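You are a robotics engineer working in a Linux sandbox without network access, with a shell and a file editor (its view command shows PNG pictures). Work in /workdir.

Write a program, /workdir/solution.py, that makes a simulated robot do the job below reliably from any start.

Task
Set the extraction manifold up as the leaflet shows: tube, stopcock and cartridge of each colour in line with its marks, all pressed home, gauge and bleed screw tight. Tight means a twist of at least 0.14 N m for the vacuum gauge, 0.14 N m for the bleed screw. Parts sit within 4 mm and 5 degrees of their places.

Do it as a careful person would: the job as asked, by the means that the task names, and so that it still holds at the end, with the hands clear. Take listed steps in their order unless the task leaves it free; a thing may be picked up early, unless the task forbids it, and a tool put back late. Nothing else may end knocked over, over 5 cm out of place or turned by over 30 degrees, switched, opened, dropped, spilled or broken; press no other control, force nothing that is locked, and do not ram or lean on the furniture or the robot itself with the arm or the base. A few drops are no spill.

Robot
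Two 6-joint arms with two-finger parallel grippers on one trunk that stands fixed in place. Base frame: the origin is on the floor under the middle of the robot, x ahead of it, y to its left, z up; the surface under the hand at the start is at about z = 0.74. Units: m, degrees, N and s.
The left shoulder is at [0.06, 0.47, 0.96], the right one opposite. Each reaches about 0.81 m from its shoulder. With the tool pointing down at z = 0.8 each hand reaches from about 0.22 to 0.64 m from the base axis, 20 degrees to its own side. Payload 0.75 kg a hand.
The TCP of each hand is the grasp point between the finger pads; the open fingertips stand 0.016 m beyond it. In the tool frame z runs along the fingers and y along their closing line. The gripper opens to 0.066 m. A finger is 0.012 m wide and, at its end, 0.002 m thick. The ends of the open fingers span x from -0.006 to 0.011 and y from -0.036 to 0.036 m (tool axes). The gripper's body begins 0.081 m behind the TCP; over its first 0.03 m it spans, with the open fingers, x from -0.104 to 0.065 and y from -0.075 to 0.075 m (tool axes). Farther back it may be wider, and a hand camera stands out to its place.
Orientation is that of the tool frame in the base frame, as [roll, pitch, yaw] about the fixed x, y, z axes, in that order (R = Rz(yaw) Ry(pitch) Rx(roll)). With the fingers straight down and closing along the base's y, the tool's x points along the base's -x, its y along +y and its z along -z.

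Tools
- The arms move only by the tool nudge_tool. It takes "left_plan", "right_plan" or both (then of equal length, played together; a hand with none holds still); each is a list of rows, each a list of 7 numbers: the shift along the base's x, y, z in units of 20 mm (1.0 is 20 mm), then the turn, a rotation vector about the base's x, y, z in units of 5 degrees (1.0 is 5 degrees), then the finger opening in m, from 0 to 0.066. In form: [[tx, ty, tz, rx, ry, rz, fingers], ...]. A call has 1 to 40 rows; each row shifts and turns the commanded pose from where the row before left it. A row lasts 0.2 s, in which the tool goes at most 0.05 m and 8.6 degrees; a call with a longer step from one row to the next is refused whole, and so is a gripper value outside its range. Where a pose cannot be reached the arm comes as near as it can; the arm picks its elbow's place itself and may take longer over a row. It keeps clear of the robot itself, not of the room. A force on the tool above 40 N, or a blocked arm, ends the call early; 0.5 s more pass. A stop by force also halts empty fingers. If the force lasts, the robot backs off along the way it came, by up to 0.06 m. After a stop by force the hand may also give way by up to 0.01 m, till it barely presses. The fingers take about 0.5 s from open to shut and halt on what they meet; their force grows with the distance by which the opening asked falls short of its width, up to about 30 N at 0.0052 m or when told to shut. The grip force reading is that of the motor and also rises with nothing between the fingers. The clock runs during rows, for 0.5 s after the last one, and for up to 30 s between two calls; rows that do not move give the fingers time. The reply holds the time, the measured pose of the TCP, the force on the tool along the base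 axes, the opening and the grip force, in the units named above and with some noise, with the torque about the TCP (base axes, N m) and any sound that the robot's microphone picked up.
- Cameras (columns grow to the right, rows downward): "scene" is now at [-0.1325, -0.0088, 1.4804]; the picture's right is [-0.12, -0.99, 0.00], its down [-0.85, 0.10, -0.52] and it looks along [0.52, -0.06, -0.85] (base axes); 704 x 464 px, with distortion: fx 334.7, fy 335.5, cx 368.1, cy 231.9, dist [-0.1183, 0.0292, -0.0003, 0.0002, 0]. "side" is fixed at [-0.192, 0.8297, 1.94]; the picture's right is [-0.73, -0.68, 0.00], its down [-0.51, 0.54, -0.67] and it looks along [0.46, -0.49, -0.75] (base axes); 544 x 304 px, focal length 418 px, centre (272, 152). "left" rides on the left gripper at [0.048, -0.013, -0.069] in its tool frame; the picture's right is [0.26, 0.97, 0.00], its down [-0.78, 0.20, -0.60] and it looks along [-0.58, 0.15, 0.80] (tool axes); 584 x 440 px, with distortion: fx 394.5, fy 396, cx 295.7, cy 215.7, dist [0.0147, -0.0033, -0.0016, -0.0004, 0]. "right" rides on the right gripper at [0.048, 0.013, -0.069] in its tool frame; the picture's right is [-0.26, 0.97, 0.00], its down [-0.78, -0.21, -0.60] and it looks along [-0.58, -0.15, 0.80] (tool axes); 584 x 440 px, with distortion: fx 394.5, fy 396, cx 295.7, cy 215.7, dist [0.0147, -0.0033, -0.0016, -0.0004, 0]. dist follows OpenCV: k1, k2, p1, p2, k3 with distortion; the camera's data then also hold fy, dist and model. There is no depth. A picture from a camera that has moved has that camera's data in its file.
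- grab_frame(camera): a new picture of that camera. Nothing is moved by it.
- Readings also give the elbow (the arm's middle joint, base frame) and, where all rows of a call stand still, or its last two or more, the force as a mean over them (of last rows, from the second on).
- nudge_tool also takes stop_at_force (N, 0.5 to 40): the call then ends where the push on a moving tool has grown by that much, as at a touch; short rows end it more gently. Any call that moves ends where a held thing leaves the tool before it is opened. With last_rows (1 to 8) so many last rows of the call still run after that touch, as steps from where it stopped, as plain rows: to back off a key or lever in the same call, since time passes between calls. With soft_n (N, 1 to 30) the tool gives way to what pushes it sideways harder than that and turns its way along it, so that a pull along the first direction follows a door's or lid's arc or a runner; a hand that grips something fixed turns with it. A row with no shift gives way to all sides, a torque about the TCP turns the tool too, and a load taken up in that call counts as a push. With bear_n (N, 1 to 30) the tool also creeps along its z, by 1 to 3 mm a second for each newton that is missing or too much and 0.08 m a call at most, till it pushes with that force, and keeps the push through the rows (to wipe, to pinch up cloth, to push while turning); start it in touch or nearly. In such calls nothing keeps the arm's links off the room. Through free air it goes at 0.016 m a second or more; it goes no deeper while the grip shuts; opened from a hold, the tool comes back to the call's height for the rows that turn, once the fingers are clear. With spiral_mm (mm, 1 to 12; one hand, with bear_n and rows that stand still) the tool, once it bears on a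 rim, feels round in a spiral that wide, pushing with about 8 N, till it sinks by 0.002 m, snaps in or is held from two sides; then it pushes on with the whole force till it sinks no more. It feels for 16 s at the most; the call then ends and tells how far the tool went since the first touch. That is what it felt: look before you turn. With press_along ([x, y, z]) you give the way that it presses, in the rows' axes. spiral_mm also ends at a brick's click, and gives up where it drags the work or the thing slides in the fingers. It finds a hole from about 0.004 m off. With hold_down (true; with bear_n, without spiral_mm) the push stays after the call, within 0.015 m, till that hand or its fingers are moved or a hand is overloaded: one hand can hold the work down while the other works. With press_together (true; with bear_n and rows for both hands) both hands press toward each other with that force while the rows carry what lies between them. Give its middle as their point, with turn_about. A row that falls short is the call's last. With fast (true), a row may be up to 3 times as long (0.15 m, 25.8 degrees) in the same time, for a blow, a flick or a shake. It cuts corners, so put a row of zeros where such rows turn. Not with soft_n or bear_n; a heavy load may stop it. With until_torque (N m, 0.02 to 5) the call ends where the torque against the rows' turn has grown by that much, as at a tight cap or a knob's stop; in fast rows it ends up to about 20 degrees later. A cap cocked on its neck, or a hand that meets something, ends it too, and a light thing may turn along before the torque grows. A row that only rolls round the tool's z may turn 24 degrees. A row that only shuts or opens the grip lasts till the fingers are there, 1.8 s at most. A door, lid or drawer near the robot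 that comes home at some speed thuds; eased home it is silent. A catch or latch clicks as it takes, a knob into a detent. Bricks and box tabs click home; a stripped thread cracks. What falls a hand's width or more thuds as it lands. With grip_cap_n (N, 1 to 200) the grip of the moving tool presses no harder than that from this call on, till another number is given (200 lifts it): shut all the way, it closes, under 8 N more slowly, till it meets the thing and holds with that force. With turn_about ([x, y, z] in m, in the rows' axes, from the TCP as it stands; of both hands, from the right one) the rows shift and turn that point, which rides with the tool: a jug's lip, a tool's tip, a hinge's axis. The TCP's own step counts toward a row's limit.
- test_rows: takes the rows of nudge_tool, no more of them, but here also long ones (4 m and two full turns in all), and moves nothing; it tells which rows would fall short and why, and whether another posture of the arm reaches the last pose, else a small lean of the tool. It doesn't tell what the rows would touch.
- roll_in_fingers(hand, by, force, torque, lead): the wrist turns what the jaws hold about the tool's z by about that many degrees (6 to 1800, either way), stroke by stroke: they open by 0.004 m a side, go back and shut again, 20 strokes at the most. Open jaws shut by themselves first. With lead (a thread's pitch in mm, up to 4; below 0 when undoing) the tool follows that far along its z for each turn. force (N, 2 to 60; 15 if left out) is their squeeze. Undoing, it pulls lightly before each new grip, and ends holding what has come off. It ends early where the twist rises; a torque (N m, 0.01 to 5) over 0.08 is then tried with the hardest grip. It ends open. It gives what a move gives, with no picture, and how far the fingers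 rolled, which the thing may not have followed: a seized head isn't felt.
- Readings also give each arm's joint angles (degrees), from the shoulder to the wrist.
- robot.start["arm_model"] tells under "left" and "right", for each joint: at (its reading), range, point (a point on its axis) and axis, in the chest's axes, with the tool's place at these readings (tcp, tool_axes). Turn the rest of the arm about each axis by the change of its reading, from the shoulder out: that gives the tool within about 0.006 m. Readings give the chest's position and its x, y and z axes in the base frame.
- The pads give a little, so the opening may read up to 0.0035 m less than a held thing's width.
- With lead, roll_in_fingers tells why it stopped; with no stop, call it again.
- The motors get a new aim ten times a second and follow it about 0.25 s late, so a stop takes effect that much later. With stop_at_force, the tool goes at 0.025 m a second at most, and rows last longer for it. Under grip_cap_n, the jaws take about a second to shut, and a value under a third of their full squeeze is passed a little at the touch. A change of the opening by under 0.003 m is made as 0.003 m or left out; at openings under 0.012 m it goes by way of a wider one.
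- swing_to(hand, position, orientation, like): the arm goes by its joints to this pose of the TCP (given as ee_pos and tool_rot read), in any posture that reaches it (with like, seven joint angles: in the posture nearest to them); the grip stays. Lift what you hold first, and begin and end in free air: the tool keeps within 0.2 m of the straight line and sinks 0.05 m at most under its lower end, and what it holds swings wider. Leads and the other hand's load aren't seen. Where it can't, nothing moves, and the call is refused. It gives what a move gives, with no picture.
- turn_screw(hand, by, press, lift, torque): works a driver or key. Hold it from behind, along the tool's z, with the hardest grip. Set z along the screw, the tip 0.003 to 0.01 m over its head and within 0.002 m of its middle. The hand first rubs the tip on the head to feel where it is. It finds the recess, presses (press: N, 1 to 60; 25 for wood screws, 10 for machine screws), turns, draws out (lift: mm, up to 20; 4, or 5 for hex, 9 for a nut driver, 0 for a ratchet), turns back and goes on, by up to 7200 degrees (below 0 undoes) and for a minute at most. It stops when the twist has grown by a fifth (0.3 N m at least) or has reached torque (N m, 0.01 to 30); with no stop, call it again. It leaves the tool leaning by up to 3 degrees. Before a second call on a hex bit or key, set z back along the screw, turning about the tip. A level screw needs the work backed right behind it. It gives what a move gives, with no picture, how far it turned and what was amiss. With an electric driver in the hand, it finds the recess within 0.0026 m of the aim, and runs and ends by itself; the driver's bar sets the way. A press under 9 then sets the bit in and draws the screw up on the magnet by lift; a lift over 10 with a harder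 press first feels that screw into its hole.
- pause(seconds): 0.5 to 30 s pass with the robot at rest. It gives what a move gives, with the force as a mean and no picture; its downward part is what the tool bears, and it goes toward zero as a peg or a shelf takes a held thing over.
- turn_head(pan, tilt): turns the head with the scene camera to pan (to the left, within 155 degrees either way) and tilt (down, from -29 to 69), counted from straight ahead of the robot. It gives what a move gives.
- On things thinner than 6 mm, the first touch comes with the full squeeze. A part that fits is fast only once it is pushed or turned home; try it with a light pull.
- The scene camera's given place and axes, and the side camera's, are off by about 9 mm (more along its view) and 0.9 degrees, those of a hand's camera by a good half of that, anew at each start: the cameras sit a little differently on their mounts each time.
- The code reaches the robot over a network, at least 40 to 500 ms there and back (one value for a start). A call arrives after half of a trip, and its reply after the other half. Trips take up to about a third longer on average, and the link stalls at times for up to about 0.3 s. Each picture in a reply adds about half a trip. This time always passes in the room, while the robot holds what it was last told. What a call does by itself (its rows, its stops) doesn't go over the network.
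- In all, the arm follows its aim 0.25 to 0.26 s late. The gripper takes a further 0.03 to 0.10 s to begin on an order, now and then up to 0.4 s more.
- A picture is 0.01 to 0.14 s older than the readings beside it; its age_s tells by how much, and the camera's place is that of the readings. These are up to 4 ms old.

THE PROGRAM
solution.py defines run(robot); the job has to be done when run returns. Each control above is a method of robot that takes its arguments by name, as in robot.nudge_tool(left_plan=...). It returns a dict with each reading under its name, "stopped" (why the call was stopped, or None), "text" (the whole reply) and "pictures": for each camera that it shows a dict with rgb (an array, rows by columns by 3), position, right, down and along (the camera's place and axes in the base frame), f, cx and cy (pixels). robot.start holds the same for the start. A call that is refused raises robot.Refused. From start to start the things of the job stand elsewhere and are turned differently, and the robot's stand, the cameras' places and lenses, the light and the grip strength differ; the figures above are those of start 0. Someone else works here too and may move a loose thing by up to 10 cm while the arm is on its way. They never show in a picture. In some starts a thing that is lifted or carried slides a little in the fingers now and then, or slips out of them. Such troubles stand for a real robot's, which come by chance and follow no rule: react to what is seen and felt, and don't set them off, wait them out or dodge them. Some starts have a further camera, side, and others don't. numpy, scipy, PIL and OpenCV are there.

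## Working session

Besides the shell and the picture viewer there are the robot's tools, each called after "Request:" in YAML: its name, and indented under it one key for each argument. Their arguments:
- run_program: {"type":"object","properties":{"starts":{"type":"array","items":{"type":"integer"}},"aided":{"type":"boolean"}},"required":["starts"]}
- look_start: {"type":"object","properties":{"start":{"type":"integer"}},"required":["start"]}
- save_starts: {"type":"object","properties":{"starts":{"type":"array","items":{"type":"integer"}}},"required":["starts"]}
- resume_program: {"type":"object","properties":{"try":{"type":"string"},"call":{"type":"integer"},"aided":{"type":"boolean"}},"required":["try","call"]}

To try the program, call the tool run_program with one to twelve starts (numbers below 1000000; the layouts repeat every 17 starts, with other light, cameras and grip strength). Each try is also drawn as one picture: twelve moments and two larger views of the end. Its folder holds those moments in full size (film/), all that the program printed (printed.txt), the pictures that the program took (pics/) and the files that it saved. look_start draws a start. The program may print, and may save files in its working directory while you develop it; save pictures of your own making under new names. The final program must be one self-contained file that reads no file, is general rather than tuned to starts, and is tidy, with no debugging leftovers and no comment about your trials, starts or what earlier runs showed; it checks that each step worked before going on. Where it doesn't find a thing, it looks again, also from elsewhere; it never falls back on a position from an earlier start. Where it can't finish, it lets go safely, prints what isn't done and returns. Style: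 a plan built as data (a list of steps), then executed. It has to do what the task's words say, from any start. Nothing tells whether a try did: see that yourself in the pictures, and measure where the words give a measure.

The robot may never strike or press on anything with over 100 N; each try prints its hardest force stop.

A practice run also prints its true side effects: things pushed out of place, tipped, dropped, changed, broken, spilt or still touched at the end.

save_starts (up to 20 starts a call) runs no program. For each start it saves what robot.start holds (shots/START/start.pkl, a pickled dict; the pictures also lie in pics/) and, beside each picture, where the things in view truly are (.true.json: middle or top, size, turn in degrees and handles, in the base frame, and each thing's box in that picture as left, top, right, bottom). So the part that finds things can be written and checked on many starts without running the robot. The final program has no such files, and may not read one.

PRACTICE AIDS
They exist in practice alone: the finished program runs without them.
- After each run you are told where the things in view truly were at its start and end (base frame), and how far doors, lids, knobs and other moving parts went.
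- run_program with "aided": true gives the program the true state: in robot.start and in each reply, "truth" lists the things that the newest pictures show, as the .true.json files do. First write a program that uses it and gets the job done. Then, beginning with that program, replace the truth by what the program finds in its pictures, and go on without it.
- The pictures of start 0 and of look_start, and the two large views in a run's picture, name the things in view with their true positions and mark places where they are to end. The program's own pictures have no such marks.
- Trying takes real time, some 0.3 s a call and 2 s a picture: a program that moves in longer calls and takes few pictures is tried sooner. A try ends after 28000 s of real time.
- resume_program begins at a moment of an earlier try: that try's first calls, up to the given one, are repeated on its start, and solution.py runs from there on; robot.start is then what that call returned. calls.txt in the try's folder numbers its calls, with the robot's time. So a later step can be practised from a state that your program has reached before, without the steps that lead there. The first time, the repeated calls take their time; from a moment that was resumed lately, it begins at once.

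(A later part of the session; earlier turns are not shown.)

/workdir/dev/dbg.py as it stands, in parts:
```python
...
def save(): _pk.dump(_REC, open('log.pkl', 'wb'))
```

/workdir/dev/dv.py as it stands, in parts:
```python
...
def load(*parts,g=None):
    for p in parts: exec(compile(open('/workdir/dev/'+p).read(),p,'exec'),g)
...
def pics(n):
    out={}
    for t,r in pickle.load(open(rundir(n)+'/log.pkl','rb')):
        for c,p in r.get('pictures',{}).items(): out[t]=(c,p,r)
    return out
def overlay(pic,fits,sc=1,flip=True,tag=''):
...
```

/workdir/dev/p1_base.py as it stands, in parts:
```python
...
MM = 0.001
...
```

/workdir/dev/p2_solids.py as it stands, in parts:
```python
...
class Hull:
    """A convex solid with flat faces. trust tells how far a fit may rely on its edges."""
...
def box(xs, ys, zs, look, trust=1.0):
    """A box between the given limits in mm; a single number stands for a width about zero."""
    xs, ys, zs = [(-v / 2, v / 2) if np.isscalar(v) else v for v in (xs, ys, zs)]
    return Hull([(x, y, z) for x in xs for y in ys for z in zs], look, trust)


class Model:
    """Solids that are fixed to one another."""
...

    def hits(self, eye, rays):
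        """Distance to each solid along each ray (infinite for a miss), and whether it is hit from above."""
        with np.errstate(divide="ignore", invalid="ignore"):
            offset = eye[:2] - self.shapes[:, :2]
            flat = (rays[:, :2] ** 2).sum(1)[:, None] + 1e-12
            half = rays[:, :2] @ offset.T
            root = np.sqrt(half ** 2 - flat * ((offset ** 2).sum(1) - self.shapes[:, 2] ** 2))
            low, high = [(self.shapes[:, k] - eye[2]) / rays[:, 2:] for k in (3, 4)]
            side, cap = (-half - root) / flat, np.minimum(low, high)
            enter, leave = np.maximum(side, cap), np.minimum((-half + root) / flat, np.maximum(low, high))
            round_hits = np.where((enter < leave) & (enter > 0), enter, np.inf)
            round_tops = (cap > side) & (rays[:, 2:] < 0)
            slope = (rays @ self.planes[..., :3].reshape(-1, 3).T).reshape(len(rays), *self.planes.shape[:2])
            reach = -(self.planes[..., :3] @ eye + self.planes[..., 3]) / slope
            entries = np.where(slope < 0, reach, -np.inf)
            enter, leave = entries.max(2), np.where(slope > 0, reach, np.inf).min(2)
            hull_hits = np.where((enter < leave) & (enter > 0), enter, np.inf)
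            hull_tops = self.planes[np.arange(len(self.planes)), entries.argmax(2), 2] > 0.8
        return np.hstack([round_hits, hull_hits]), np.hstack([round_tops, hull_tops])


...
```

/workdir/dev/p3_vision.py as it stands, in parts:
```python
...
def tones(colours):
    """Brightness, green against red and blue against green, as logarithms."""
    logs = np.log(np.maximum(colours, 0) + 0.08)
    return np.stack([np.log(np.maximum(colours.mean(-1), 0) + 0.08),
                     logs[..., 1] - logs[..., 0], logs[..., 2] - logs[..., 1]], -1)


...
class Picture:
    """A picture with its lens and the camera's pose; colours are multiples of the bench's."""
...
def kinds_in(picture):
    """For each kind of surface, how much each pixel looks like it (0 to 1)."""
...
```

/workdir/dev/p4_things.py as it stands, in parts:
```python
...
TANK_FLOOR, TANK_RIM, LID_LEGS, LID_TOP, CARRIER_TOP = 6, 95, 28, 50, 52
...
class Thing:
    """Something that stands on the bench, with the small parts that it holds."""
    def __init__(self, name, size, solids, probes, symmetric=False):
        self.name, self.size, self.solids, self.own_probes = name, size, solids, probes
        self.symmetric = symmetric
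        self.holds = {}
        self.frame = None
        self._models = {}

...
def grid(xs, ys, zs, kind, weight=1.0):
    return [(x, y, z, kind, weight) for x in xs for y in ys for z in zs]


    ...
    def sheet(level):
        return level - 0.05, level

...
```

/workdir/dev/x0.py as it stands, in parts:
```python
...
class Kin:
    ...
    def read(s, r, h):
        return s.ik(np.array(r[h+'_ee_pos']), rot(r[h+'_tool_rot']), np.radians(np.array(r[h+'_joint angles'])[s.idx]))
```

```bash
cd /workdir/dev; cat p4_things.py p5_arm.py dbg.py e6.py dv.py
```

```text
# ----------------------------------------------------------------------------------------------
# The things on the bench (sizes in mm; each has its origin under its middle)
# ----------------------------------------------------------------------------------------------

Part = namedtuple("Part", "kind colour")
GAUGE, BLEED = Part("gauge", "black"), Part("bleed screw", "brass")
PORT_PITCH, RACK_PITCH, THREAD_X = 34, 37, 116
TANK_FLOOR, TANK_RIM, LID_LEGS, LID_TOP, CARRIER_TOP = 6, 95, 28, 50, 52


def part_solids(part, x=0, z=0):
    """The solids of a small part whose lowest point is at x, z."""
    def ring(diameter, bottom, top, look, trust=1.0):
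        return Cylinder(x, 0, diameter, z + bottom, z + top, look, trust)

    if part.kind == "tube":
        return [ring(16, 4, 50, "clear", 0.5), ring(16, 50, 73.5, part.colour), ring(16, 73.5, 75, "clear", 0.2)]
    if part.kind == "cartridge":
        return [ring(4, 0, 10, "clear", 0.3), ring(15.3, 12, 44, "clear", 0.5), ring(15.3, 44, 70, part.colour),
                ring(15.3, 70, 72.5, "clear", 0.2), ring(20, 72.5, 74, "clear", 0.2)]
    if part.kind == "stopcock":
        return [ring(4, 0, 8, "white", 0.3), ring(12, 8, 26, part.colour), ring(12, 26, 36, "white"),
                box((x - 1.4, x + 1.4), (-14.6, -10.7), (z + 10.4, z + 25.5), part.colour, 0.5),
                box((x - 3, x + 3), (-10.7, 0), (z + 15, z + 21), part.colour, 0)]
    if part.kind == "gauge":
        return [ring(10, 0, 17, "brass", 0), ring(40, 17, 35, "black"), ring(36, 35, 35, "white")]
    return [ring(10, 0, 17, "brass", 0), ring(25.4, 17, 29, "brass")]


class Thing:
    """Something that stands on the bench, with the small parts that it holds."""

    def __init__(self, name, size, solids, probes, symmetric=False):
        self.name, self.size, self.solids, self.own_probes = name, size, solids, probes
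        self.symmetric = symmetric
        self.holds = {}
        self.frame = None
        self._models = {}

    @property
    def model(self):
        key = frozenset(self.holds.items())
        if key not in self._models:
            parts = [solid for part, seat in self.holds.items() for solid in part_solids(part, *seat)]
            self._models[key] = Model(self.solids + parts)
        return self._models[key]

    @property
    def probes(self):
        """Points of the thing, with the kind of surface that shows there."""
        marks = {"tube": (62, "vivid"), "cartridge": (58, "vivid"), "stopcock": (17, "vivid"),
                 "gauge": (35, "white"), "bleed screw": (27, "yellow")}
        return self.own_probes + [(x, 0, z + marks[part.kind][0], marks[part.kind][1], 2)
                                  for part, (x, z) in self.holds.items()]

    def seat(self, part):
        x, z = self.holds[part]
        return pose((x * MM, 0, z * MM))


def grid(xs, ys, zs, kind, weight=1.0):
    return [(x, y, z, kind, weight) for x in xs for y in ys for z in zs]


def make_tank():
    """Each glass surface tints what lies behind it, so the tank is made of thin sheets."""
    def sheet(level):
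        return level - 0.05, level

    solids = [box(279.4, 77.4, (-2, TANK_RIM), "glass edges"), box(268.4, 66, (7, TANK_RIM), "glass edges"),
              box(268.4, 66, sheet(7), "glass", 0)]
    for side in (1, -1):
        for x, y, bottom in ((139.7, 38.7, -2), (134.2, 33, 7)):
            solids += [box(2 * x, sheet(side * y), (bottom, TANK_RIM), "glass", 0),
                       box(sheet(side * x), 2 * y, (bottom, TANK_RIM), "glass", 0)]
        solids += [box(279.4, (side * 33, side * 38.7), sheet(TANK_RIM), "glass", 0),
                   box((side * 134.2, side * 139.7), 66, sheet(TANK_RIM), "glass", 0)]
    probes = grid((-132, -90, -45, 0, 45, 90, 132), (-33, 33), (8, 48, 87), "tinted")
    return Thing("tank", (280, 78, TANK_RIM), solids, probes, symmetric=True)


def make_carrier():
    solids = [box(265, 63, (0, 4), "white"), box(246, 43, (46.5, CARRIER_TOP), "white"),
              box(170, 28, (4, 18), "grey", 0)]
    solids += [Cylinder(side * 108, 0, 14, 4, 84, "white") for side in (1, -1)]
    probes = grid((-112, -88, -51, -17, 17, 51, 88, 112), (-14, 0, 14), (CARRIER_TOP,), "white", 0.4)
    probes += grid((-125, 125), (-24, 24), (4,), "white", 0.5)
    for index, colour in enumerate(COLOURS):
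        x = (index - 2) * PORT_PITCH
        solids += [Cylinder(x, 0, 17.5, CARRIER_TOP, CARRIER_TOP, "grey", 0.4),
                   box((x - 9, x + 9), (-21.6, -10.2), (46.5, CARRIER_TOP + 0.1), colour)]
        probes += [(x, -16, CARRIER_TOP, colour, 2), (x, 0, CARRIER_TOP, "dark", 0.6)]
    return Thing("carrier", (265, 63, 84), solids, probes)


def make_lid():
    solids = [box(280, 78, (30, 38), "white"), box(279, 77, (LID_LEGS, 30), "black", 0),
              box(265, 26, (38, LID_TOP), "white"), box((132, 152), 6, (41, 47), "brass", 0)]
    solids += [Cylinder(x, y, 8, 1, LID_LEGS, "black", 0.5) for x in (-129, 129) for y in (-28, 28)]
    solids += [Cylinder(x, 0, 11, LID_TOP, LID_TOP, "grey", 0.5) for x in (-THREAD_X, THREAD_X)]
    probes = grid((-130, -95, 95, 130), (-30, 30), (38,), "white") + grid((-51, -17, 17, 51), (0, 30), (44,), "white")
    for index, colour in enumerate(COLOURS):
        x = (index - 2) * PORT_PITCH
        solids += [Cylinder(x, -26, 16.8, 38, 38, colour), Cylinder(x, 0, 4.6, LID_TOP, LID_TOP, "dark", 0.3)]
        probes.append((x, -26, 38, colour, 3))
    return Thing("lid", (304, 78, LID_TOP), solids, probes)


# For each kind of rack: its length, width and height, and how high above the bench its parts stand.
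RACKS = {"tube": (190, 44, 30, 4), "cartridge": (190, 44, 34, 4), "stopcock": (190, 48, 16, 8),
         "screw": (130, 56, 18, 10)}


def make_rack(kind, colours=COLOURS):
    length, width, height, foot = RACKS[kind]
    xs, ys = np.linspace(-1, 1, 6) * (length / 2 - 6), (6 - width / 2, width / 2 - 6)
    probes = grid(xs, ys, (3, height), "dark", 0.5)
    probes += grid((-length / 2 - 12, length / 2 + 12), (0,), (height // 2,), "dark", -1)
    rack = Thing(kind + " rack", (length, width, height), [box(length, width, (0, height), "dark")], probes)
    if kind == "screw":
        rack.holds = {BLEED: (-33, foot), GAUGE: (33, foot)}
    else:
        rack.holds = {Part(kind, colour): ((index - 2) * RACK_PITCH, foot) for index, colour in enumerate(colours)}
    return rack
# ----------------------------------------------------------------------------------------------
# The arms
# ----------------------------------------------------------------------------------------------

WIDEST = 0.066
# Friction leaves each joint some play about its command, and its weight lets it sag.
PLAY = np.radians([0.15, 0.92, 0.45, 0.15, 0.30, 0.20])
SAG = np.radians([0.0, -1.17, -0.45, 0.05, 0.05, 0.0])


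def spin(axis, angle):
    return turn(np.eye(3)[axis] * angle)


def heading_of(tool):
    return np.degrees(np.arctan2(-tool[0, 1], tool[1, 1]))


class Linkage:
    """The geometry of an arm: waist, shoulder, elbow and a spherical wrist."""

    def __init__(self, start, side):
        model = start["arm_model"][side]
        points = np.array(model["point"])
        self.shoulder = np.array(start["chest position"]) + points[1]
        self.upper, self.fore, self.hand = np.linalg.norm(
            np.diff([points[1], points[3], points[5], model["tcp"]], axis=0), axis=1)
        self.crank = np.arccos((points[3] - points[1])[2] / self.upper) * np.sign(
            np.cross(UP, points[3] - points[1]) @ model["axis"][1]) - np.radians(model["at"][1])
        self.limits = np.radians(np.delete(model["range"], 2, 0))

    def tool(self, joints):
        waist = spin(2, joints[0])
        upper, fore = waist @ spin(1, joints[1] + self.crank), waist @ spin(1, joints[1] + joints[2])
        rotation = fore @ spin(2, joints[3]) @ spin(1, joints[4]) @ spin(2, joints[5])
        return pose(self.shoulder + self.upper * upper[:, 2] + self.fore * fore[:, 2] + self.hand * rotation[:, 2],
                    rotation)

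    def stretch(self, tools):
        """The wrist's distance from the shoulder, as a share of the most there can be."""
        wrists = tools[..., :3, 3] - self.hand * tools[..., :3, 2]
        return np.linalg.norm(wrists - self.shoulder, axis=-1) / (self.upper + self.fore)

    def joints(self, tool):
        x, y, z = tool[:3, 3] - self.hand * tool[:3, 2] - self.shoulder
        distance = min(np.sqrt(x * x + y * y + z * z), 0.998 * (self.upper + self.fore))
        slope = np.arctan2(np.hypot(x, y), z)
        upper = slope - np.arccos((distance ** 2 + self.upper ** 2 - self.fore ** 2) / (2 * distance * self.upper))
        fore = slope + np.arccos((distance ** 2 + self.fore ** 2 - self.upper ** 2) / (2 * distance * self.fore))
        waist = np.arctan2(y, x)
        wrist = (spin(2, waist) @ spin(1, fore)).T @ tool[:3, :3]
        return np.array([waist, upper - self.crank, fore - upper + self.crank, np.arctan2(wrist[1, 2], wrist[0, 2]),
                         np.arccos(np.clip(wrist[2, 2], -1, 1)), np.arctan2(wrist[2, 1], -wrist[2, 0])])

    def jacobian(self, joints):
        base = self.tool(joints)
        moved = [self.tool(joints + 1e-5 * axis) for axis in np.eye(6)]
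        return np.array([np.r_[m[:3, 3] - base[:3, 3], turn_vector(m[:3, :3] @ base[:3, :3].T)] for m in moved]).T / 1e-5

    def between(self, start, end, step):
        """Poses from start to end, turning the way round that the wrist allows."""
        rolled = self.joints(end) - self.joints(start)
        swing = np.degrees(rolled[0] - rolled[5])
        swing = np.radians(swing + wrap(heading_of(end) - heading_of(start) - swing))
        rest = turn_vector(spin(2, -swing) @ end[:3, :3] @ start[:3, :3].T)
        shift = end[:3, 3] - start[:3, 3]
        count = int(max(np.linalg.norm(shift), 0.27 * np.hypot(swing, np.linalg.norm(rest))) / step) + 1
        return [pose(start[:3, 3] + t * shift, spin(2, t * swing) @ turn(t * rest) @ start[:3, :3])
                for t in np.arange(1, count + 1) / count]


class Arm:
    """Moves one arm to poses as its motors read them, allowing for play and sag in its joints."""

    def __init__(self, robot, side):
        self.robot, self.side = robot, side
        self.linkage = Linkage(robot.start, side)
        self.note(robot.start)
        self.aim, self.opening = self.reading, WIDEST
        self.play, self.sag, self.way = PLAY.copy(), SAG.copy(), np.zeros(6)

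    def note(self, reply):
        rotation = Rotation.from_euler("xyz", reply[self.side + "_tool_rot"], degrees=True).as_matrix()
        self.reading = pose(reply[self.side + "_ee_pos"], rotation)
        self.joints = self.linkage.joints(self.reading)
        self.width, self.reply = reply[self.side + "_grip_width"], reply
        return reply

    def send(self, aims, **options):
        """Commands one pose after the other; returns why the robot stopped, if it did."""
        rows = []
        for aim in aims:
            shift, swing = aim[:3, 3] - self.aim[:3, 3], turn_vector(aim[:3, :3] @ self.aim[:3, :3].T)
            parts = int(max(np.linalg.norm(shift) / 0.048, np.degrees(np.linalg.norm(swing)) / 8.3)) + 1
            rows += [[*map(float, np.r_[shift / 0.02, np.degrees(swing) / 5] / parts), self.opening]] * parts
            self.aim = aim
        for first in range(0, len(rows), 40):
            reply = self.note(self.robot.nudge_tool(**{self.side + "_plan": rows[first:first + 40]}, **options))
            if reply["stopped"]:
                self.forget_aim()
                return reply["stopped"]
        return None

    def forget_aim(self):
        """After the robot has moved its command by itself, that lies somewhere within the play."""
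        self.aim, self.way = self.linkage.tool(self.joints + self.sag), np.zeros(6)

    def glide(self, *targets, step=25 * MM, free=True, **options):
        """Goes through the targets on straight lines. In free air the miss at the end is learnt from."""
        path = [self.reading]
        for target in targets:
            path += self.linkage.between(path[-1], target, step)
        began, old_way, last, aims = self.joints, self.way, self.joints, []
        for index, joints in enumerate(map(self.linkage.joints, path[1:])):
            moving = np.abs(joints - last) > np.radians(0.03)
            self.way = np.where(moving, np.sign(joints - last), self.way)
            if index == 0:
                aims.append(self.linkage.tool(last + self.sag + self.way * self.play))
            last = np.where(moving, joints, last)
            aims.append(self.linkage.tool(last + self.sag + self.way * self.play))
        stopped = self.send(aims + aims[-1:], **options)
        if free and not stopped:
            self._learn(began, last, old_way)
        return stopped

    def _learn(self, began, wanted, old_way):
        miss, asked = wanted - self.joints, np.abs(wanted - began)
        stuck = (asked > np.radians(0.06)) & (np.abs(self.joints - began) < np.radians(0.03))
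        miss = miss + stuck * self.way * 0.2 * PLAY
        turned = (self.way * old_way < 0) & (asked < np.radians(3))
        self.play = np.clip(self.play + turned * self.way * miss / 2, 0.3 * PLAY, 2.5 * PLAY)
        self.sag = self.sag + np.where(turned, miss / 2, miss)

    def miss(self, target, point=(0, 0, 0)):
        """How far a point of the tool is from where the target puts it; a degree counts as a millimetre."""
        swing = np.degrees(np.linalg.norm(turn_vector(target[:3, :3] @ self.reading[:3, :3].T)))
        return max(np.linalg.norm(apply(target, point) - apply(self.reading, point)), swing * MM)

    def reach(self, *targets, within=1.5 * MM, step=25 * MM, point=(0, 0, 0)):
        """Glides through the targets and corrects until the last one is met."""
        for attempt in range(6):
            if attempt and self.miss(targets[-1], point) < within:
                break
            stopped = self.glide(*(targets[-1:] if attempt else targets), step=step)
            if stopped:
                raise Trouble(f"the {self.side} arm was stopped: {stopped}")

    def grip(self, opening, **options):
        self.opening = float(np.clip(opening, 0, WIDEST))
        self.send([self.aim], **options)
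import pickle as _pk, time as _time
np.set_printoptions(precision=3, suppress=True, linewidth=200)
_LOG = open('log.txt', 'w'); _REC = []
def log(*a): _LOG.write(' '.join(str(v) for v in a) + '\n'); _LOG.flush()
def rec(tag, r): _REC.append((tag, r))
def save(): _pk.dump(_REC, open('log.pkl', 'wb'))
def run(robot):
    A={h:Arm(robot,h) for h in('left','right')}
    def grab(c,tag,a=None):
        r=robot.grab_frame(camera=c); rec(tag,{**(a.reply if a else {}),**r}); return r
    for h,s in(('left',1),('right',-1)):
        a=A[h]; log(h,'fk',(a.linkage.tool(np.radians(np.delete(robot.start[h+'_joint angles'],2)))-a.reading)[:3,3]*1e3, np.degrees(a.joints), robot.start[h+'_joint angles'],a.linkage.upper,a.linkage.fore,a.linkage.hand,np.degrees(a.linkage.crank))
        a.reach(tool_pose((0.3,0.47*s,1.03),0),within=0.02)
    robot.turn_head(pan=0,tilt=45); r=grab('scene','scene')
    T={t['name']:t for t in r['truth']}
    c=np.array(T['manifold tank']['centre'])
    for h,s in(('left',1),('right',-1)):
        a=A[h]; d=c-a.linkage.shoulder; hd=np.degrees(np.arctan2(d[1],d[0])); u=unit(d*(1,1,0))
        for k,(back,z,tilt) in enumerate(((0.12,0.95,0),(0.06,0.89,10))):
            p=c-u*back; p[2]=z
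            while a.linkage.stretch(tool_pose(p,hd,tilt))>0.96: p=p-u*0.01
            a.reach(tool_pose(p,hd,tilt),within=0.003); grab(h,'tank%d%s'%(k,h[0]),a)
        a.reach(tool_pose((0.3,0.47*s,1.03),0),within=0.02)
    save()
import pickle,glob,json,sys,time,numpy as np,cv2
from PIL import Image
np.set_printoptions(precision=3,suppress=True,linewidth=180)
def load(*parts,g=None):
    for p in parts: exec(compile(open('/workdir/dev/'+p).read(),p,'exec'),g)
def rundir(n): return sorted(glob.glob('/workdir/runs/%s*'%n))[-1]
def pics(n):
    out={}
    for t,r in pickle.load(open(rundir(n)+'/log.pkl','rb')):
        for c,p in r.get('pictures',{}).items(): out[t]=(c,p,r)
    return out
def overlay(pic,fits,sc=1,flip=True,tag=''):
    im=np.clip(pic.colours*pic.bench*(170/pic.bench.mean()),0,255).astype('uint8'); im=cv2.resize(im,None,fx=sc,fy=sc,interpolation=cv2.INTER_CUBIC)
    for ft in fits:
        m,f=ft.matches,ft.frame
        px=pic.project(m.points@f[:3,:3].T+f[:3,3]); e,qq=ft._nearest(m.predict(f),1.0)
        for p,ee,q in zip(px,e,qq):
            c=(0,255,0) if abs(ee)<1.5 and q>0.12 else ((255,0,0) if q>0.12 else (0,200,255))
            cv2.circle(im,tuple(int(v) for v in ((p+0.5)*sc-0.5)*16),int(12*sc**.5),c,-1,cv2.LINE_AA,4)
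    if flip: im=np.ascontiguousarray(im[::-1,::-1])
    cv2.putText(im,tag,(4,16),0,0.5,(255,255,0),1,cv2.LINE_AA)
    return im
def sheet(ims,cols,fn='/tmp/a.png'):
    h=max(i.shape[0] for i in ims);w=max(i.shape[1] for i in ims); M=np.zeros((h*((len(ims)+cols-1)//cols),w*cols,3),'uint8')
    for i,im in enumerate(ims): M[(i//cols)*h:(i//cols)*h+im.shape[0],(i%cols)*w:(i%cols)*w+im.shape[1]]=im
    Image.fromarray(M).save(fn)
```

```bash
cd /workdir/dev; cat t4.py t10.py t14.py geo.py t15.py t11.py; ls ../runs ../shots ../shots/0 ../shots/0/pics; ls /tmp/*.pkl
```

```text
from dv import *
load('p1_base.py','p2_solids.py','p3_vision.py','geo.py',g=globals())
def rough(picture,model):
    m=Matches(picture,model,np.eye(4),[],3)
    shifts=np.stack(np.meshgrid(*[np.arange(-16,17,2)*MM]*3),-1).reshape(-1,1,3)
    px=picture.project(m.points+shifts); dark=cv2.GaussianBlur((picture.colours.mean(2)<0.27).astype('f'),(0,0),3)
    inward=np.sign(trace([(model,np.eye(4))],picture.eye,picture.rays(picture.project(m.points)-m.normals))[:,0]-0.5)[:,None]*m.normals*7
    sc=(picture.sample(px+inward,dark)-picture.sample(px-inward,dark)).sum(1)
    return pose(shifts[sc.argmax(),0])
F66=fingers(0.066)
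def mount(data,h):
    p=Picture(data,nominal(h)); f=Fit([(p,F66,[])],rough(p,F66),(8,8,8,.7,.7,.7),searches=(12,8,6,4)); return inverse(f.frame)@nominal(h),p.bench
def handpic(data,r,h,M,bench):
    tool=pose(r[h+'_ee_pos'],Rotation.from_euler('xyz',r[h+'_tool_rot'],degrees=True).as_matrix())
    return Picture(data,tool@M,bench),[(F66,tool)]
# dataset: (tag, picture, others, start)
D=[]; ST={}; TR={}
for s in range(17):
    st=ST[s]=pickle.load(open(f'/workdir/shots/{s}/start.pkl','rb')); TR[s]={t['name']:t for t in json.load(open(f'/workdir/shots/{s}/pics/000_scene.true.json'))['things']}
    for h in('left','right'):
        M,b=mount(st['pictures'][h],h); st[h+'M']=(M,b); D.append(('%d%s'%(s,h[0]),*handpic(st['pictures'][h],st,h,M,b),s))
for t,(c,p,r) in pics('005').items():
    if c!='scene': D.append((t,*handpic(p,r,c,*ST[0][c+'M']),0))
pickle.dump((D,TR),open('/tmp/D.pkl','wb'))
from dv import *
load('p1_base.py','p2_solids.py','p3_vision.py','p4_things.py','geo.py',g=globals())
D,TR=pickle.load(open('/tmp/D.pkl','rb'))
ims=[]
for s in range(9):
    pic=Picture(pics('009_start%d'%s)['scene'][1]); K=kinds_in(pic); out=[]; ms=[]; fs=[]; t0=time.time()
    for th,name in((make_tank(),'manifold tank'),(make_carrier(),'tube carrier'),(make_lid(),'manifold lid'),(make_rack('tube'),0),(make_rack('stopcock'),0),(make_rack('screw'),0)):
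        c=search_bench(pic,K,th.probes,(0.48,0),(0.3,0.58),np.arange(0,360,4),0.004,3)
        o=th.name[:6]+' '+'/'.join('%.2f'%x[0] for x in c)
        if name:
            f=Fit([(pic,th.model,[])],c[0][1],(8,8,2,.5,.5,4),searches=(4,3,3)); t=TR[s][name]; ms+=f.matches; fs.append(f.frame)
            o+=' s%.2f n%d e(%.0f %.0f %.1f)'%(f.support,f.count,*(f.frame[:2,3]-t['centre'][:2])*1e3,(yaw_of(f.frame)-t['yaw']+90)%180-90 if th.symmetric else wrap(yaw_of(f.frame)-t['yaw']))
        else: o+=' (%.2f %.2f)'%tuple(c[0][1][:2,3])
        out.append(o)
    print(s,'%.1fs'%(time.time()-t0),' | '.join(out))
    if s in(1,4,6,8): ims.append(overlay(pic,ms,fs,2,False)[350:750,300:1180]); ims.append((np.dstack([K['white'],K['tinted'],K['dark']])*255).astype('uint8').repeat(2,0).repeat(2,1)[350:750,300:1180])
sheet(ims,2)
import os; os.environ['OMP_NUM_THREADS']='1'
import sys; sys.argv.append('y')
exec(open('t6.py').read()); load('p4_things.py',g=globals())
D,_=pickle.load(open('/tmp/D2.pkl','rb')); rng=np.random.default_rng(1); stat={}; bad=[]; T=[]
for tag,pic,others,s in D:
    if tag[-1] in'lr' and 'tank' not in tag and tag[0].isdigit(): continue
    others=[(fingers(0.066),others[0][1])]
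    ths=[(make_rack(k.split()[-1],ORD[k]),rackframe(s,k)[0]) for k in ORD]+[(th,planar(*TR[s][n]['centre'][:2],TR[s][n]['yaw'],BENCH)) for th,n in((make_lid(),'manifold lid'),(make_carrier(),'tube carrier'),(make_tank(),'manifold tank'))]
    for th,f0 in ths:
        if Matches(pic,th.model,f0,others,3).count<200 or (th.name=='tank')!=('tank' in tag): continue
        fs=[]
        for k in range(6):
            g=f0@pose(rng.normal(size=3)*0.006,turn(rng.normal(size=3)*0.02)); t0=time.time()
            fs.append(Fit(pic,th.model,others,g,(12,12,12,4,4,4),searches=(48,16,6,4))); T.append(time.time()-t0)
        b=max(fs,key=lambda f:f.support+f.weakest)
        for f in fs:
            e=np.linalg.norm(f.frame[:3,3]-b.frame[:3,3])*1e3; stat.setdefault(th.name,[]).append((e,f.support,f.weakest,f.doubt*1e3))
        if b.weakest<0.5: bad.append(overlay(pic,[b],tag='%s %.2f %.2f d%.1f'%(tag,b.support,b.weakest,b.doubt*1e3)))
for k,a in stat.items():
    a=np.array(a); g=a[:,0]<1.5; print(k,len(a),'conv %.2f'%g.mean(),'good sup/weak p10,50',np.percentile(a[g,1:3],[10,50],axis=0).ravel(),'bad:',a[~g].round(2).tolist()[:12])
print(np.mean(T),len(bad)); sheet(bad[:9],3)
# joint fit of shape parameters and poses.  shots: list of dict(views=[(pic, build(params)->Model, others)], frame, slack, pivot)
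def geofit(shots,params,free,searches=(10,6,4,3,3),sig=3.0):
    p0=dict(params)
    for search in searches:
        H=np.eye(len(free))/sig**2; g=np.array([(params[k]-p0[k])/sig**2 for k in free]); cache={}
        def mk(b,k):
            if (b,k) not in cache:
                q=dict(params)
                if k: q[k]+=1e-3
                cache[b,k]=b(q)
            return cache[b,k]
        for s in shots:
            f=Fit([(p,mk(b,None),o) for p,b,o in s['views']],s['frame'],s['slack'],s.get('pivot',(0,0,0)),searches=(search,search//2+1))
            s['fit']=f
            if not s.get('anchor'): s['frame']=f.frame
            if f.support<0.25: continue
            e=np.concatenate([m.misfit(f.frame) for m in f.matches]); tol=max(0.8,search*0.3)
            w=np.concatenate([m.quality*m.trust for m in f.matches])/(1+(e/tol)**2)**2/4
            Jp=np.column_stack([(np.concatenate([m.misfit(f._moved(f.change+1e-6*a)) for m in f.matches])-e)/1e-6 for a in np.eye(6)])
            cols=[]
            for k in free:
                c=[]
                for (p,b,o),m in zip(s['views'],f.matches):
                    eye=apply(inverse(f.frame),p.eye); a0=mk(b,None).edges(eye)[0]; a1=mk(b,k).edges(eye)[0]
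                    c.append((m.misfit(f.frame,m.points+(a1-a0)[m.index])-m.misfit(f.frame))/1e-3 if a0.shape==a1.shape and np.abs(a1-a0).max()<2e-5 and m.index.max(initial=0)<len(a0) else np.zeros(m.count))
                cols.append(np.concatenate(c))
            Js=np.column_stack(cols); A=Jp.T@(Jp*w[:,None])+f.stiffness; B=Jp.T@(Js*w[:,None]); Ai=np.linalg.inv(A)
            H+=Js.T@(Js*w[:,None])-B.T@Ai@B; g+=Js.T@(w*e)-B.T@Ai@(Jp.T@(w*e)+f.stiffness@f.change)
        d=-np.linalg.solve(H,g); sd=np.sqrt(np.diag(np.linalg.inv(H)))
        for k,v in zip(free,d): params[k]+=v
    print(' '.join('%s=%.2f(%.2f)'%(k,params[k],s) for k,s in zip(free,sd)))
    print('support',[round(float(s['fit'].support),2) for s in shots])
def nominal(h):
    s=1 if h=='right' else -1
    al=unit(np.array([-0.578,-0.1525*s,0.802])); r=unit(np.cross([0,0,1],al))*-1; d=np.cross(al,r)
    return pose([0.048,0.013*s,-0.069],np.column_stack([r,d,al]))
from dv import *
load('p1_base.py','p2_solids.py','p3_vision.py','p4_things.py',g=globals())
from scipy.optimize import least_squares
# corners picked from the 1.3x crop sheet (start: TL,TR,BR,BL)
C={0:[(288,78),(456,79),(449,198),(289,197)],1:[(883-598,32),(1083-598,26),(1080-598,166),(892-598,177)],4:[(805-598,368-299),(1024-598,368-299),(1019-598,521-299),(811-598,521-299)],7:[(874-598,668-598),(1038-598,676-598),(1026-598,795-598),(870-598,782-598)]}
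for s,c in C.items():
    pic=Picture(pics('009_start%d'%s)['scene'][1]); px=np.array(c)/1.3+(130,60)
    def f(v):
        x,y,yaw,w,h,b=v; P=np.array([(-w/2,b,h),(w/2,b,h),(w/2,0,0),(-w/2,0,0)])
        return (pic.project(apply(planar(x,y,yaw,BENCH),P))-px).ravel()
    r=least_squares(f,[.7,0,-90,.35,.25,.07]); print(s,r.x,r.cost)
import sys; sys.argv.append('y')
exec(open('t6.py').read()); load('p4_things.py',g=globals())
exec('def rough'+open('t4.py').read().split('def rough')[1].split('# dataset')[0])
for s in range(9):
    st=pickle.load(open(f'/workdir/shots/{s}/start.pkl','rb')); M={h:mount(st['pictures'][h],h) for h in('left','right')}
    for t,(c,p,r) in pics('009_start%d'%s).items():
        if c!='scene' and s!=6: D.append(('%d%s'%(s,t),*handpic(p,r,c,*M[c]),s))
pickle.dump((D,TR),open('/tmp/D2.pkl','wb'))
acc={}
for tag,pic,others,s in D:
    ths=[(make_rack(k.split()[-1],ORD[k]),rackframe(s,k)[0]) for k in ORD]+[(th,planar(*TR[s][n]['centre'][:2],TR[s][n]['yaw'],BENCH)) for th,n in((make_lid(),'manifold lid'),(make_carrier(),'tube carrier'))]
    for th,f0 in ths:
        if Matches(pic,th.model,f0,others,3).count<250: continue
        c=search_bench(pic,kinds_in(pic),th.probes,f0[:2,3],(.03,.03),yaw_of(f0)+np.arange(-8,9,2),0.002,1)[0][1]
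        f=Fit([(pic,th.model,others)],c,(8,8,8,4,4,4),searches=(16,10,6,4))
        if f.support<0.65: continue
        px=np.stack(np.meshgrid(np.arange(4,580,4),np.arange(4,436,4)),-1); rays=pic.rays(px); m=th.model
        d,top=m.hits(apply(inverse(f.frame),pic.eye),rays@f.frame[:3,:3]); k=d.argmin(1); ok=np.isfinite(d.min(1))&(trace(others,pic.eye,rays)[:,0]>0.9)
        lab=np.where(ok,k*2+top[np.arange(len(k)),k],-1).reshape(px.shape[:2]).astype('f'); core=(cv2.erode(lab,np.ones((3,3)))==cv2.dilate(lab,np.ones((3,3))))&(lab>=0)
        names=[x.look for x in m.rounds]+[x.look for x in m.solids if isinstance(x,Hull)]; col=pic.sample(px)
        for l in np.unique(lab[core]).astype(int): acc.setdefault((names[l//2],th.name[:4],l%2),[]).append(np.median(col[core&(lab==l)],0))
for k in sorted(acc): a=np.array(acc[k]); print(k,len(a),np.median(a,0).round(2),'tones',np.median(tones(a),0).round(2),tones(a).std(0).round(2))
../runs:
002_start2
003_start0
004_start0
005_start0
006_start0
007_start3
008_start3
009_start0
009_start1
009_start2
009_start3
009_start4
009_start5
009_start6
009_start7
009_start8

../shots:
0
1
10
11
12
13
14
15
16
2
3
4
5
6
7
8
9

../shots/0:
pics
start.pkl

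../shots/0/pics:
000_left.json
000_left.png
000_left.true.json
000_right.json
000_right.png
000_right.true.json
000_scene.json
000_scene.png
000_scene.true.json
000_side.json
000_side.png
000_side.true.json
/tmp/D.pkl
/tmp/D2.pkl
/tmp/q.pkl
```

View /workdir/start0/pics/000_scene.png

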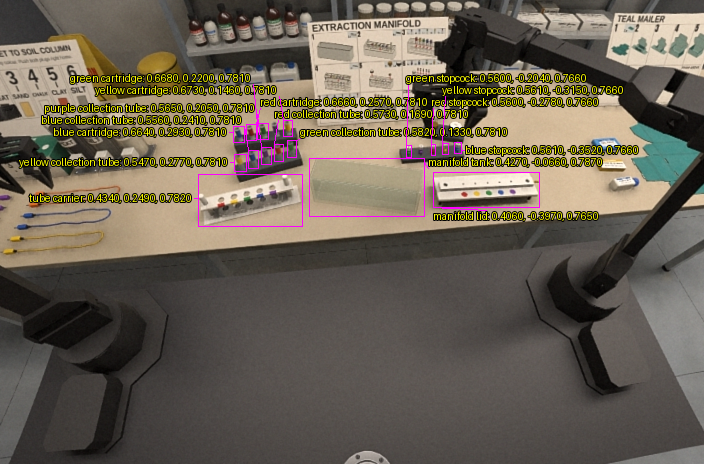

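View /workdir/start0/pics/000_right.png

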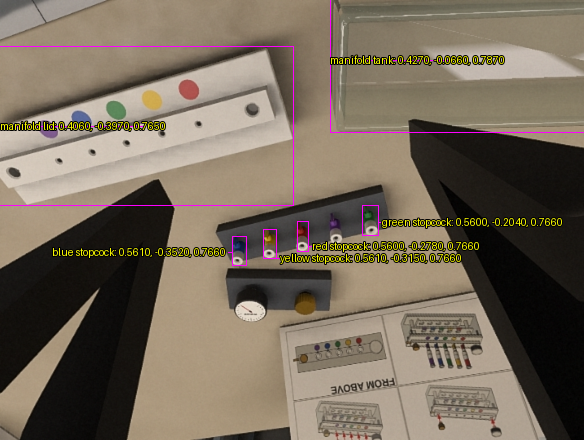

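```bash
cd /workdir/runs; ls 003_start0 003_start0/pics 004_start0/pics 005_start0/pics; cat 009_start0/printed.txt | head -60; cat ../dev/t6.py
```

```text
003_start0:
calls.txt
film
film.png
log.pkl
pics
printed.txt
solution.py

003_start0/pics:
000_left.json
000_left.png
000_right.json
000_right.png
000_scene.json
000_scene.png
000_side.json
000_side.png
002_right.json
002_right.png
004_right.json
004_right.png
007_right.json
007_right.png
009_right.json
009_right.png
011_right.json
011_right.png

004_start0/pics:
000_left.json
000_left.png
000_right.json
000_right.png
000_scene.json
000_scene.png
000_side.json
000_side.png

005_start0/pics:
000_left.json
000_left.png
000_right.json
000_right.png
000_scene.json
000_scene.png
000_side.json
000_side.png
003_right.json
003_right.png
007_right.json
007_right.png
010_right.json
010_right.png
016_right.json
016_right.png
020_right.json
020_right.png
028_right.json
028_right.png
032_right.json
032_right.png
038_right.json
038_right.png
044_right.json
044_right.png
047_right.json
047_right.png
054_left.json
054_left.png
057_left.json
057_left.png
063_left.json
063_left.png
067_left.json
067_left.png
075_left.json
075_left.png
079_left.json
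079_left.png
084_scene.json
084_scene.png
from dv import *
load('p1_base.py','p2_solids.py','p3_vision.py','geo.py',g=globals())
sys.argv.append('x')
exec(open('t5.py').read().split("if __name__")[0].split("D,TR=pickle")[1].join(["D,TR=pickle",""]))
for s in range(17):
    for f in glob.glob(f'/workdir/shots/{s}/pics/*.true.json'):
        for t in json.load(open(f))['things']: TR[s].setdefault(t['name'],t)
ORD={'collection tube':['yellow','blue','purple','red','green'],'cartridge':['blue','red','green','purple','yellow'],'stopcock':['green','purple','red','yellow','blue']}
def rackframe(s,kind):
    ps=[(i,TR[s][c+' '+kind]['centre'][:2]) for i,c in enumerate(ORD[kind]) if c+' '+kind in TR[s]]
    if len(ps)<2: return None
    A=np.array([[1,i-2] for i,_ in ps]); c,d=np.linalg.lstsq(A,np.array([p for _,p in ps]),rcond=None)[0]
    return planar(*c,np.degrees(np.arctan2(d[1],d[0])),BENCH),np.linalg.norm(d),len(ps)
def blockframe(s):
    if 'vacuum gauge' not in TR[s] or 'bleed screw' not in TR[s]: return None
    a,b=[np.array(TR[s][n]['centre'][:2]) for n in('bleed screw','vacuum gauge')]; d=b-a
    return planar(*(a+b)/2,np.degrees(np.arctan2(d[1],d[0])),BENCH),np.linalg.norm(d),2
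if __name__=='__main__' and len(sys.argv)==2:
  for s in range(17):
    o=[]
    for r in [rackframe(s,k) for k in ORD]+[blockframe(s)]:
        o.append('(%.3f %.3f %4.0f p%.1f n%d)'%(*r[0][:2,3],yaw_of(r[0]),r[1]*1e3,r[2]) if r else '-')
    o+=['%s(%.3f %.3f %4.0f)'%(n[-4:],*TR[s][n]['centre'][:2],TR[s][n]['yaw']) for n in('manifold tank','tube carrier','manifold lid') if n in TR[s]]
    print(s,*o)
  print(TR[0].keys())
```

```bash
cd /workdir/runs; python -c "
from PIL import Image
ims=[Image.open('003_start0/pics/%03d_right.png'%k).rotate(180) for k in (2,4,7,9)]
M=Image.new('RGB',(1168,880))
for i,im in enumerate(ims): M.paste(im,((i%2)*584,(i//2)*440))
M.save('/tmp/a.png')
"
```

```text
(no output)
```

View /tmp/a.png

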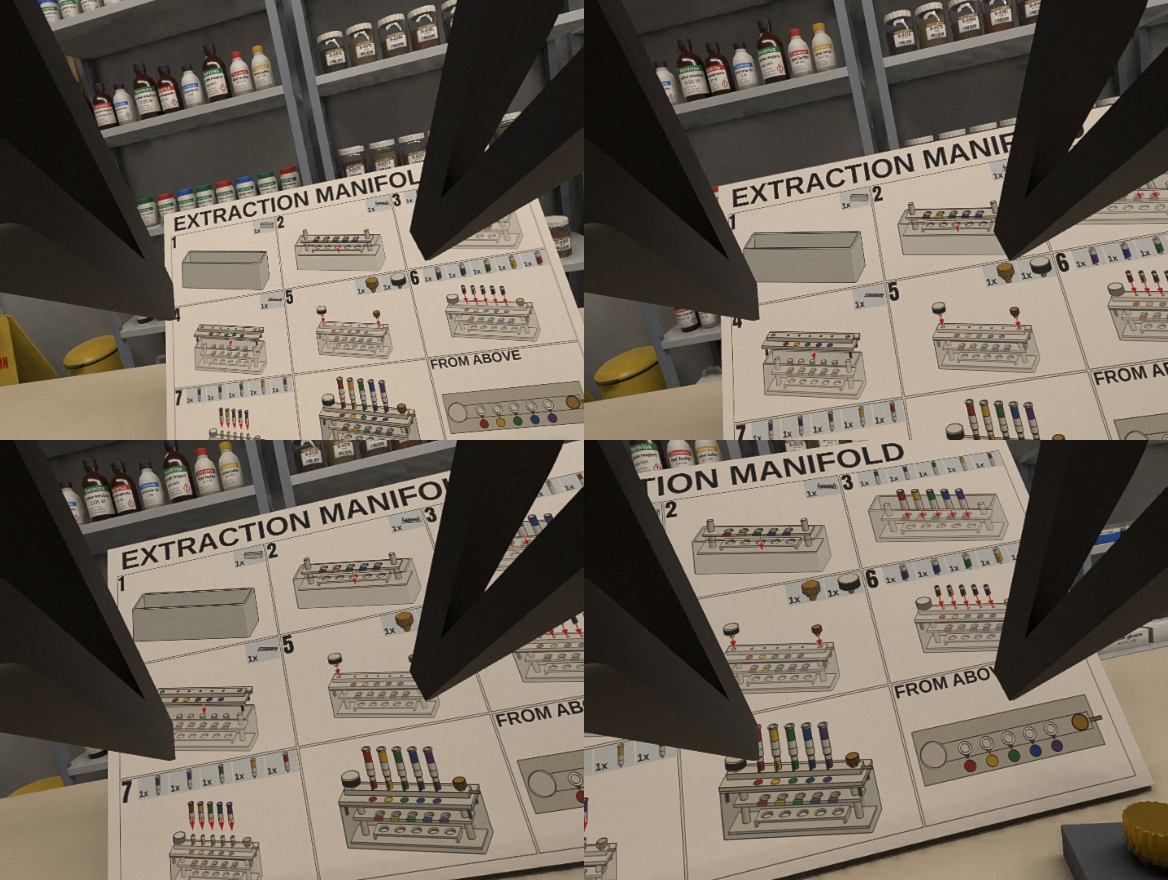

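```bash
cd /workdir/dev; python - <<'P'
s=open('p2_solids.py').read()
s=s.replace('''    def hits(self, eye, rays):''','''    def gap(self, points):
        """How far each point is from the nearest solid, at least."""
        sideways = np.linalg.norm(points[:, None, :2] - self.shapes[:, :2], axis=2) - self.shapes[:, 2]
        rounds = np.maximum(sideways, np.maximum(self.shapes[:, 3] - points[:, 2:], points[:, 2:] - self.shapes[:, 4]))
        hulls = (self.planes[..., :3] @ points.T + self.planes[..., 3:]).max(1).T
        return np.hstack([rounds, hulls]).min(1)

    def hits(self, eye, rays):''')
open('p2_solids.py','w').write(s)
s=open('p4_things.py').read()
s=s.replace('''    def __init__(self, name, size, solids, probes, symmetric=False):
        self.name, self.size, self.solids, self.own_probes = name, size, solids, probes
        self.symmetric = symmetric
        self.holds = {}
        self.frame = None
        self._models = {}
''','''    def __init__(self, name, size, solids, probes, walls=None):
        self.name, self.size, self.solids, self.own_probes = name, size, solids, probes
        self.walls = walls
        self.holds = {}
        self.frame = None
        self._models = {}

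    @property
    def bulk(self):
        """What a hand must keep clear of."""
        return self.walls or self.model

    def outline(self, margin=0.0):
        """The corners of its footprint, in its own axes."""
        half = np.array(self.size[:2]) * MM / 2 + margin
        return np.array([(x * half[0], y * half[1], 0) for x, y in ((1, 1), (-1, 1), (-1, -1), (1, -1))])
''')
s=s.replace('''    return Thing("tank", (280, 78, TANK_RIM), solids, probes, symmetric=True)''','''    walls = [box(280, (side * 33, side * 39), (0, TANK_RIM), "glass", 0) for side in (1, -1)]
    walls += [box((side * 134, side * 140), 78, (0, TANK_RIM), "glass", 0) for side in (1, -1)]
    return Thing("tank", (280, 78, TANK_RIM), solids, probes, Model(walls))''')
s=s.replace('''# For each kind of rack''','''def make_leaflet():
    """A board that leans back from the front edge of its footprint."""
    board = Hull([(x, y, z) for x in (-212, 212) for y, z in ((-80, 0), (80, 257), (80, 0))], "white", 0)
    probes = []
    for share in (0.04, 0.3, 0.6, 0.96):
        y, z = 160 * share - 80, round(257 * share)
        probes += grid((-200, -140, -70, 0, 70, 140, 200), (y,), (z,), "paper")
        probes += grid((-226, 226), (y,), (z,), "paper", -1)
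    probes += grid((-200, -100, 0, 100, 200), (-92,), (0,), "paper", -1)
    probes += grid((-200, -100, 0, 100, 200), (88,), (272,), "paper", -1)
    return Thing("leaflet", (424, 160, 257), [board], probes)


# For each kind of rack''')
open('p4_things.py','w').write(s)
P
cat > t16.py <<'P'
from dv import *
load('p1_base.py','p2_solids.py','p3_vision.py','p4_things.py',g=globals())
ims=[]
for s in (0,3,6,8):
    pic=Picture(pics('009_start%d'%s)['scene'][1]); K=kinds_in(pic); T=tones(cv2.GaussianBlur(pic.colours,(0,0),1))
    ims.append(overlay(pic,[],flip=False)[40:380]); ims.append((np.dstack([K['white'],K['bench'],np.clip(T[...,2]*8,0,1)])*255).astype('uint8')[40:380])
sheet(ims,2)
P
python t16.py
```

```text
(no output)
```

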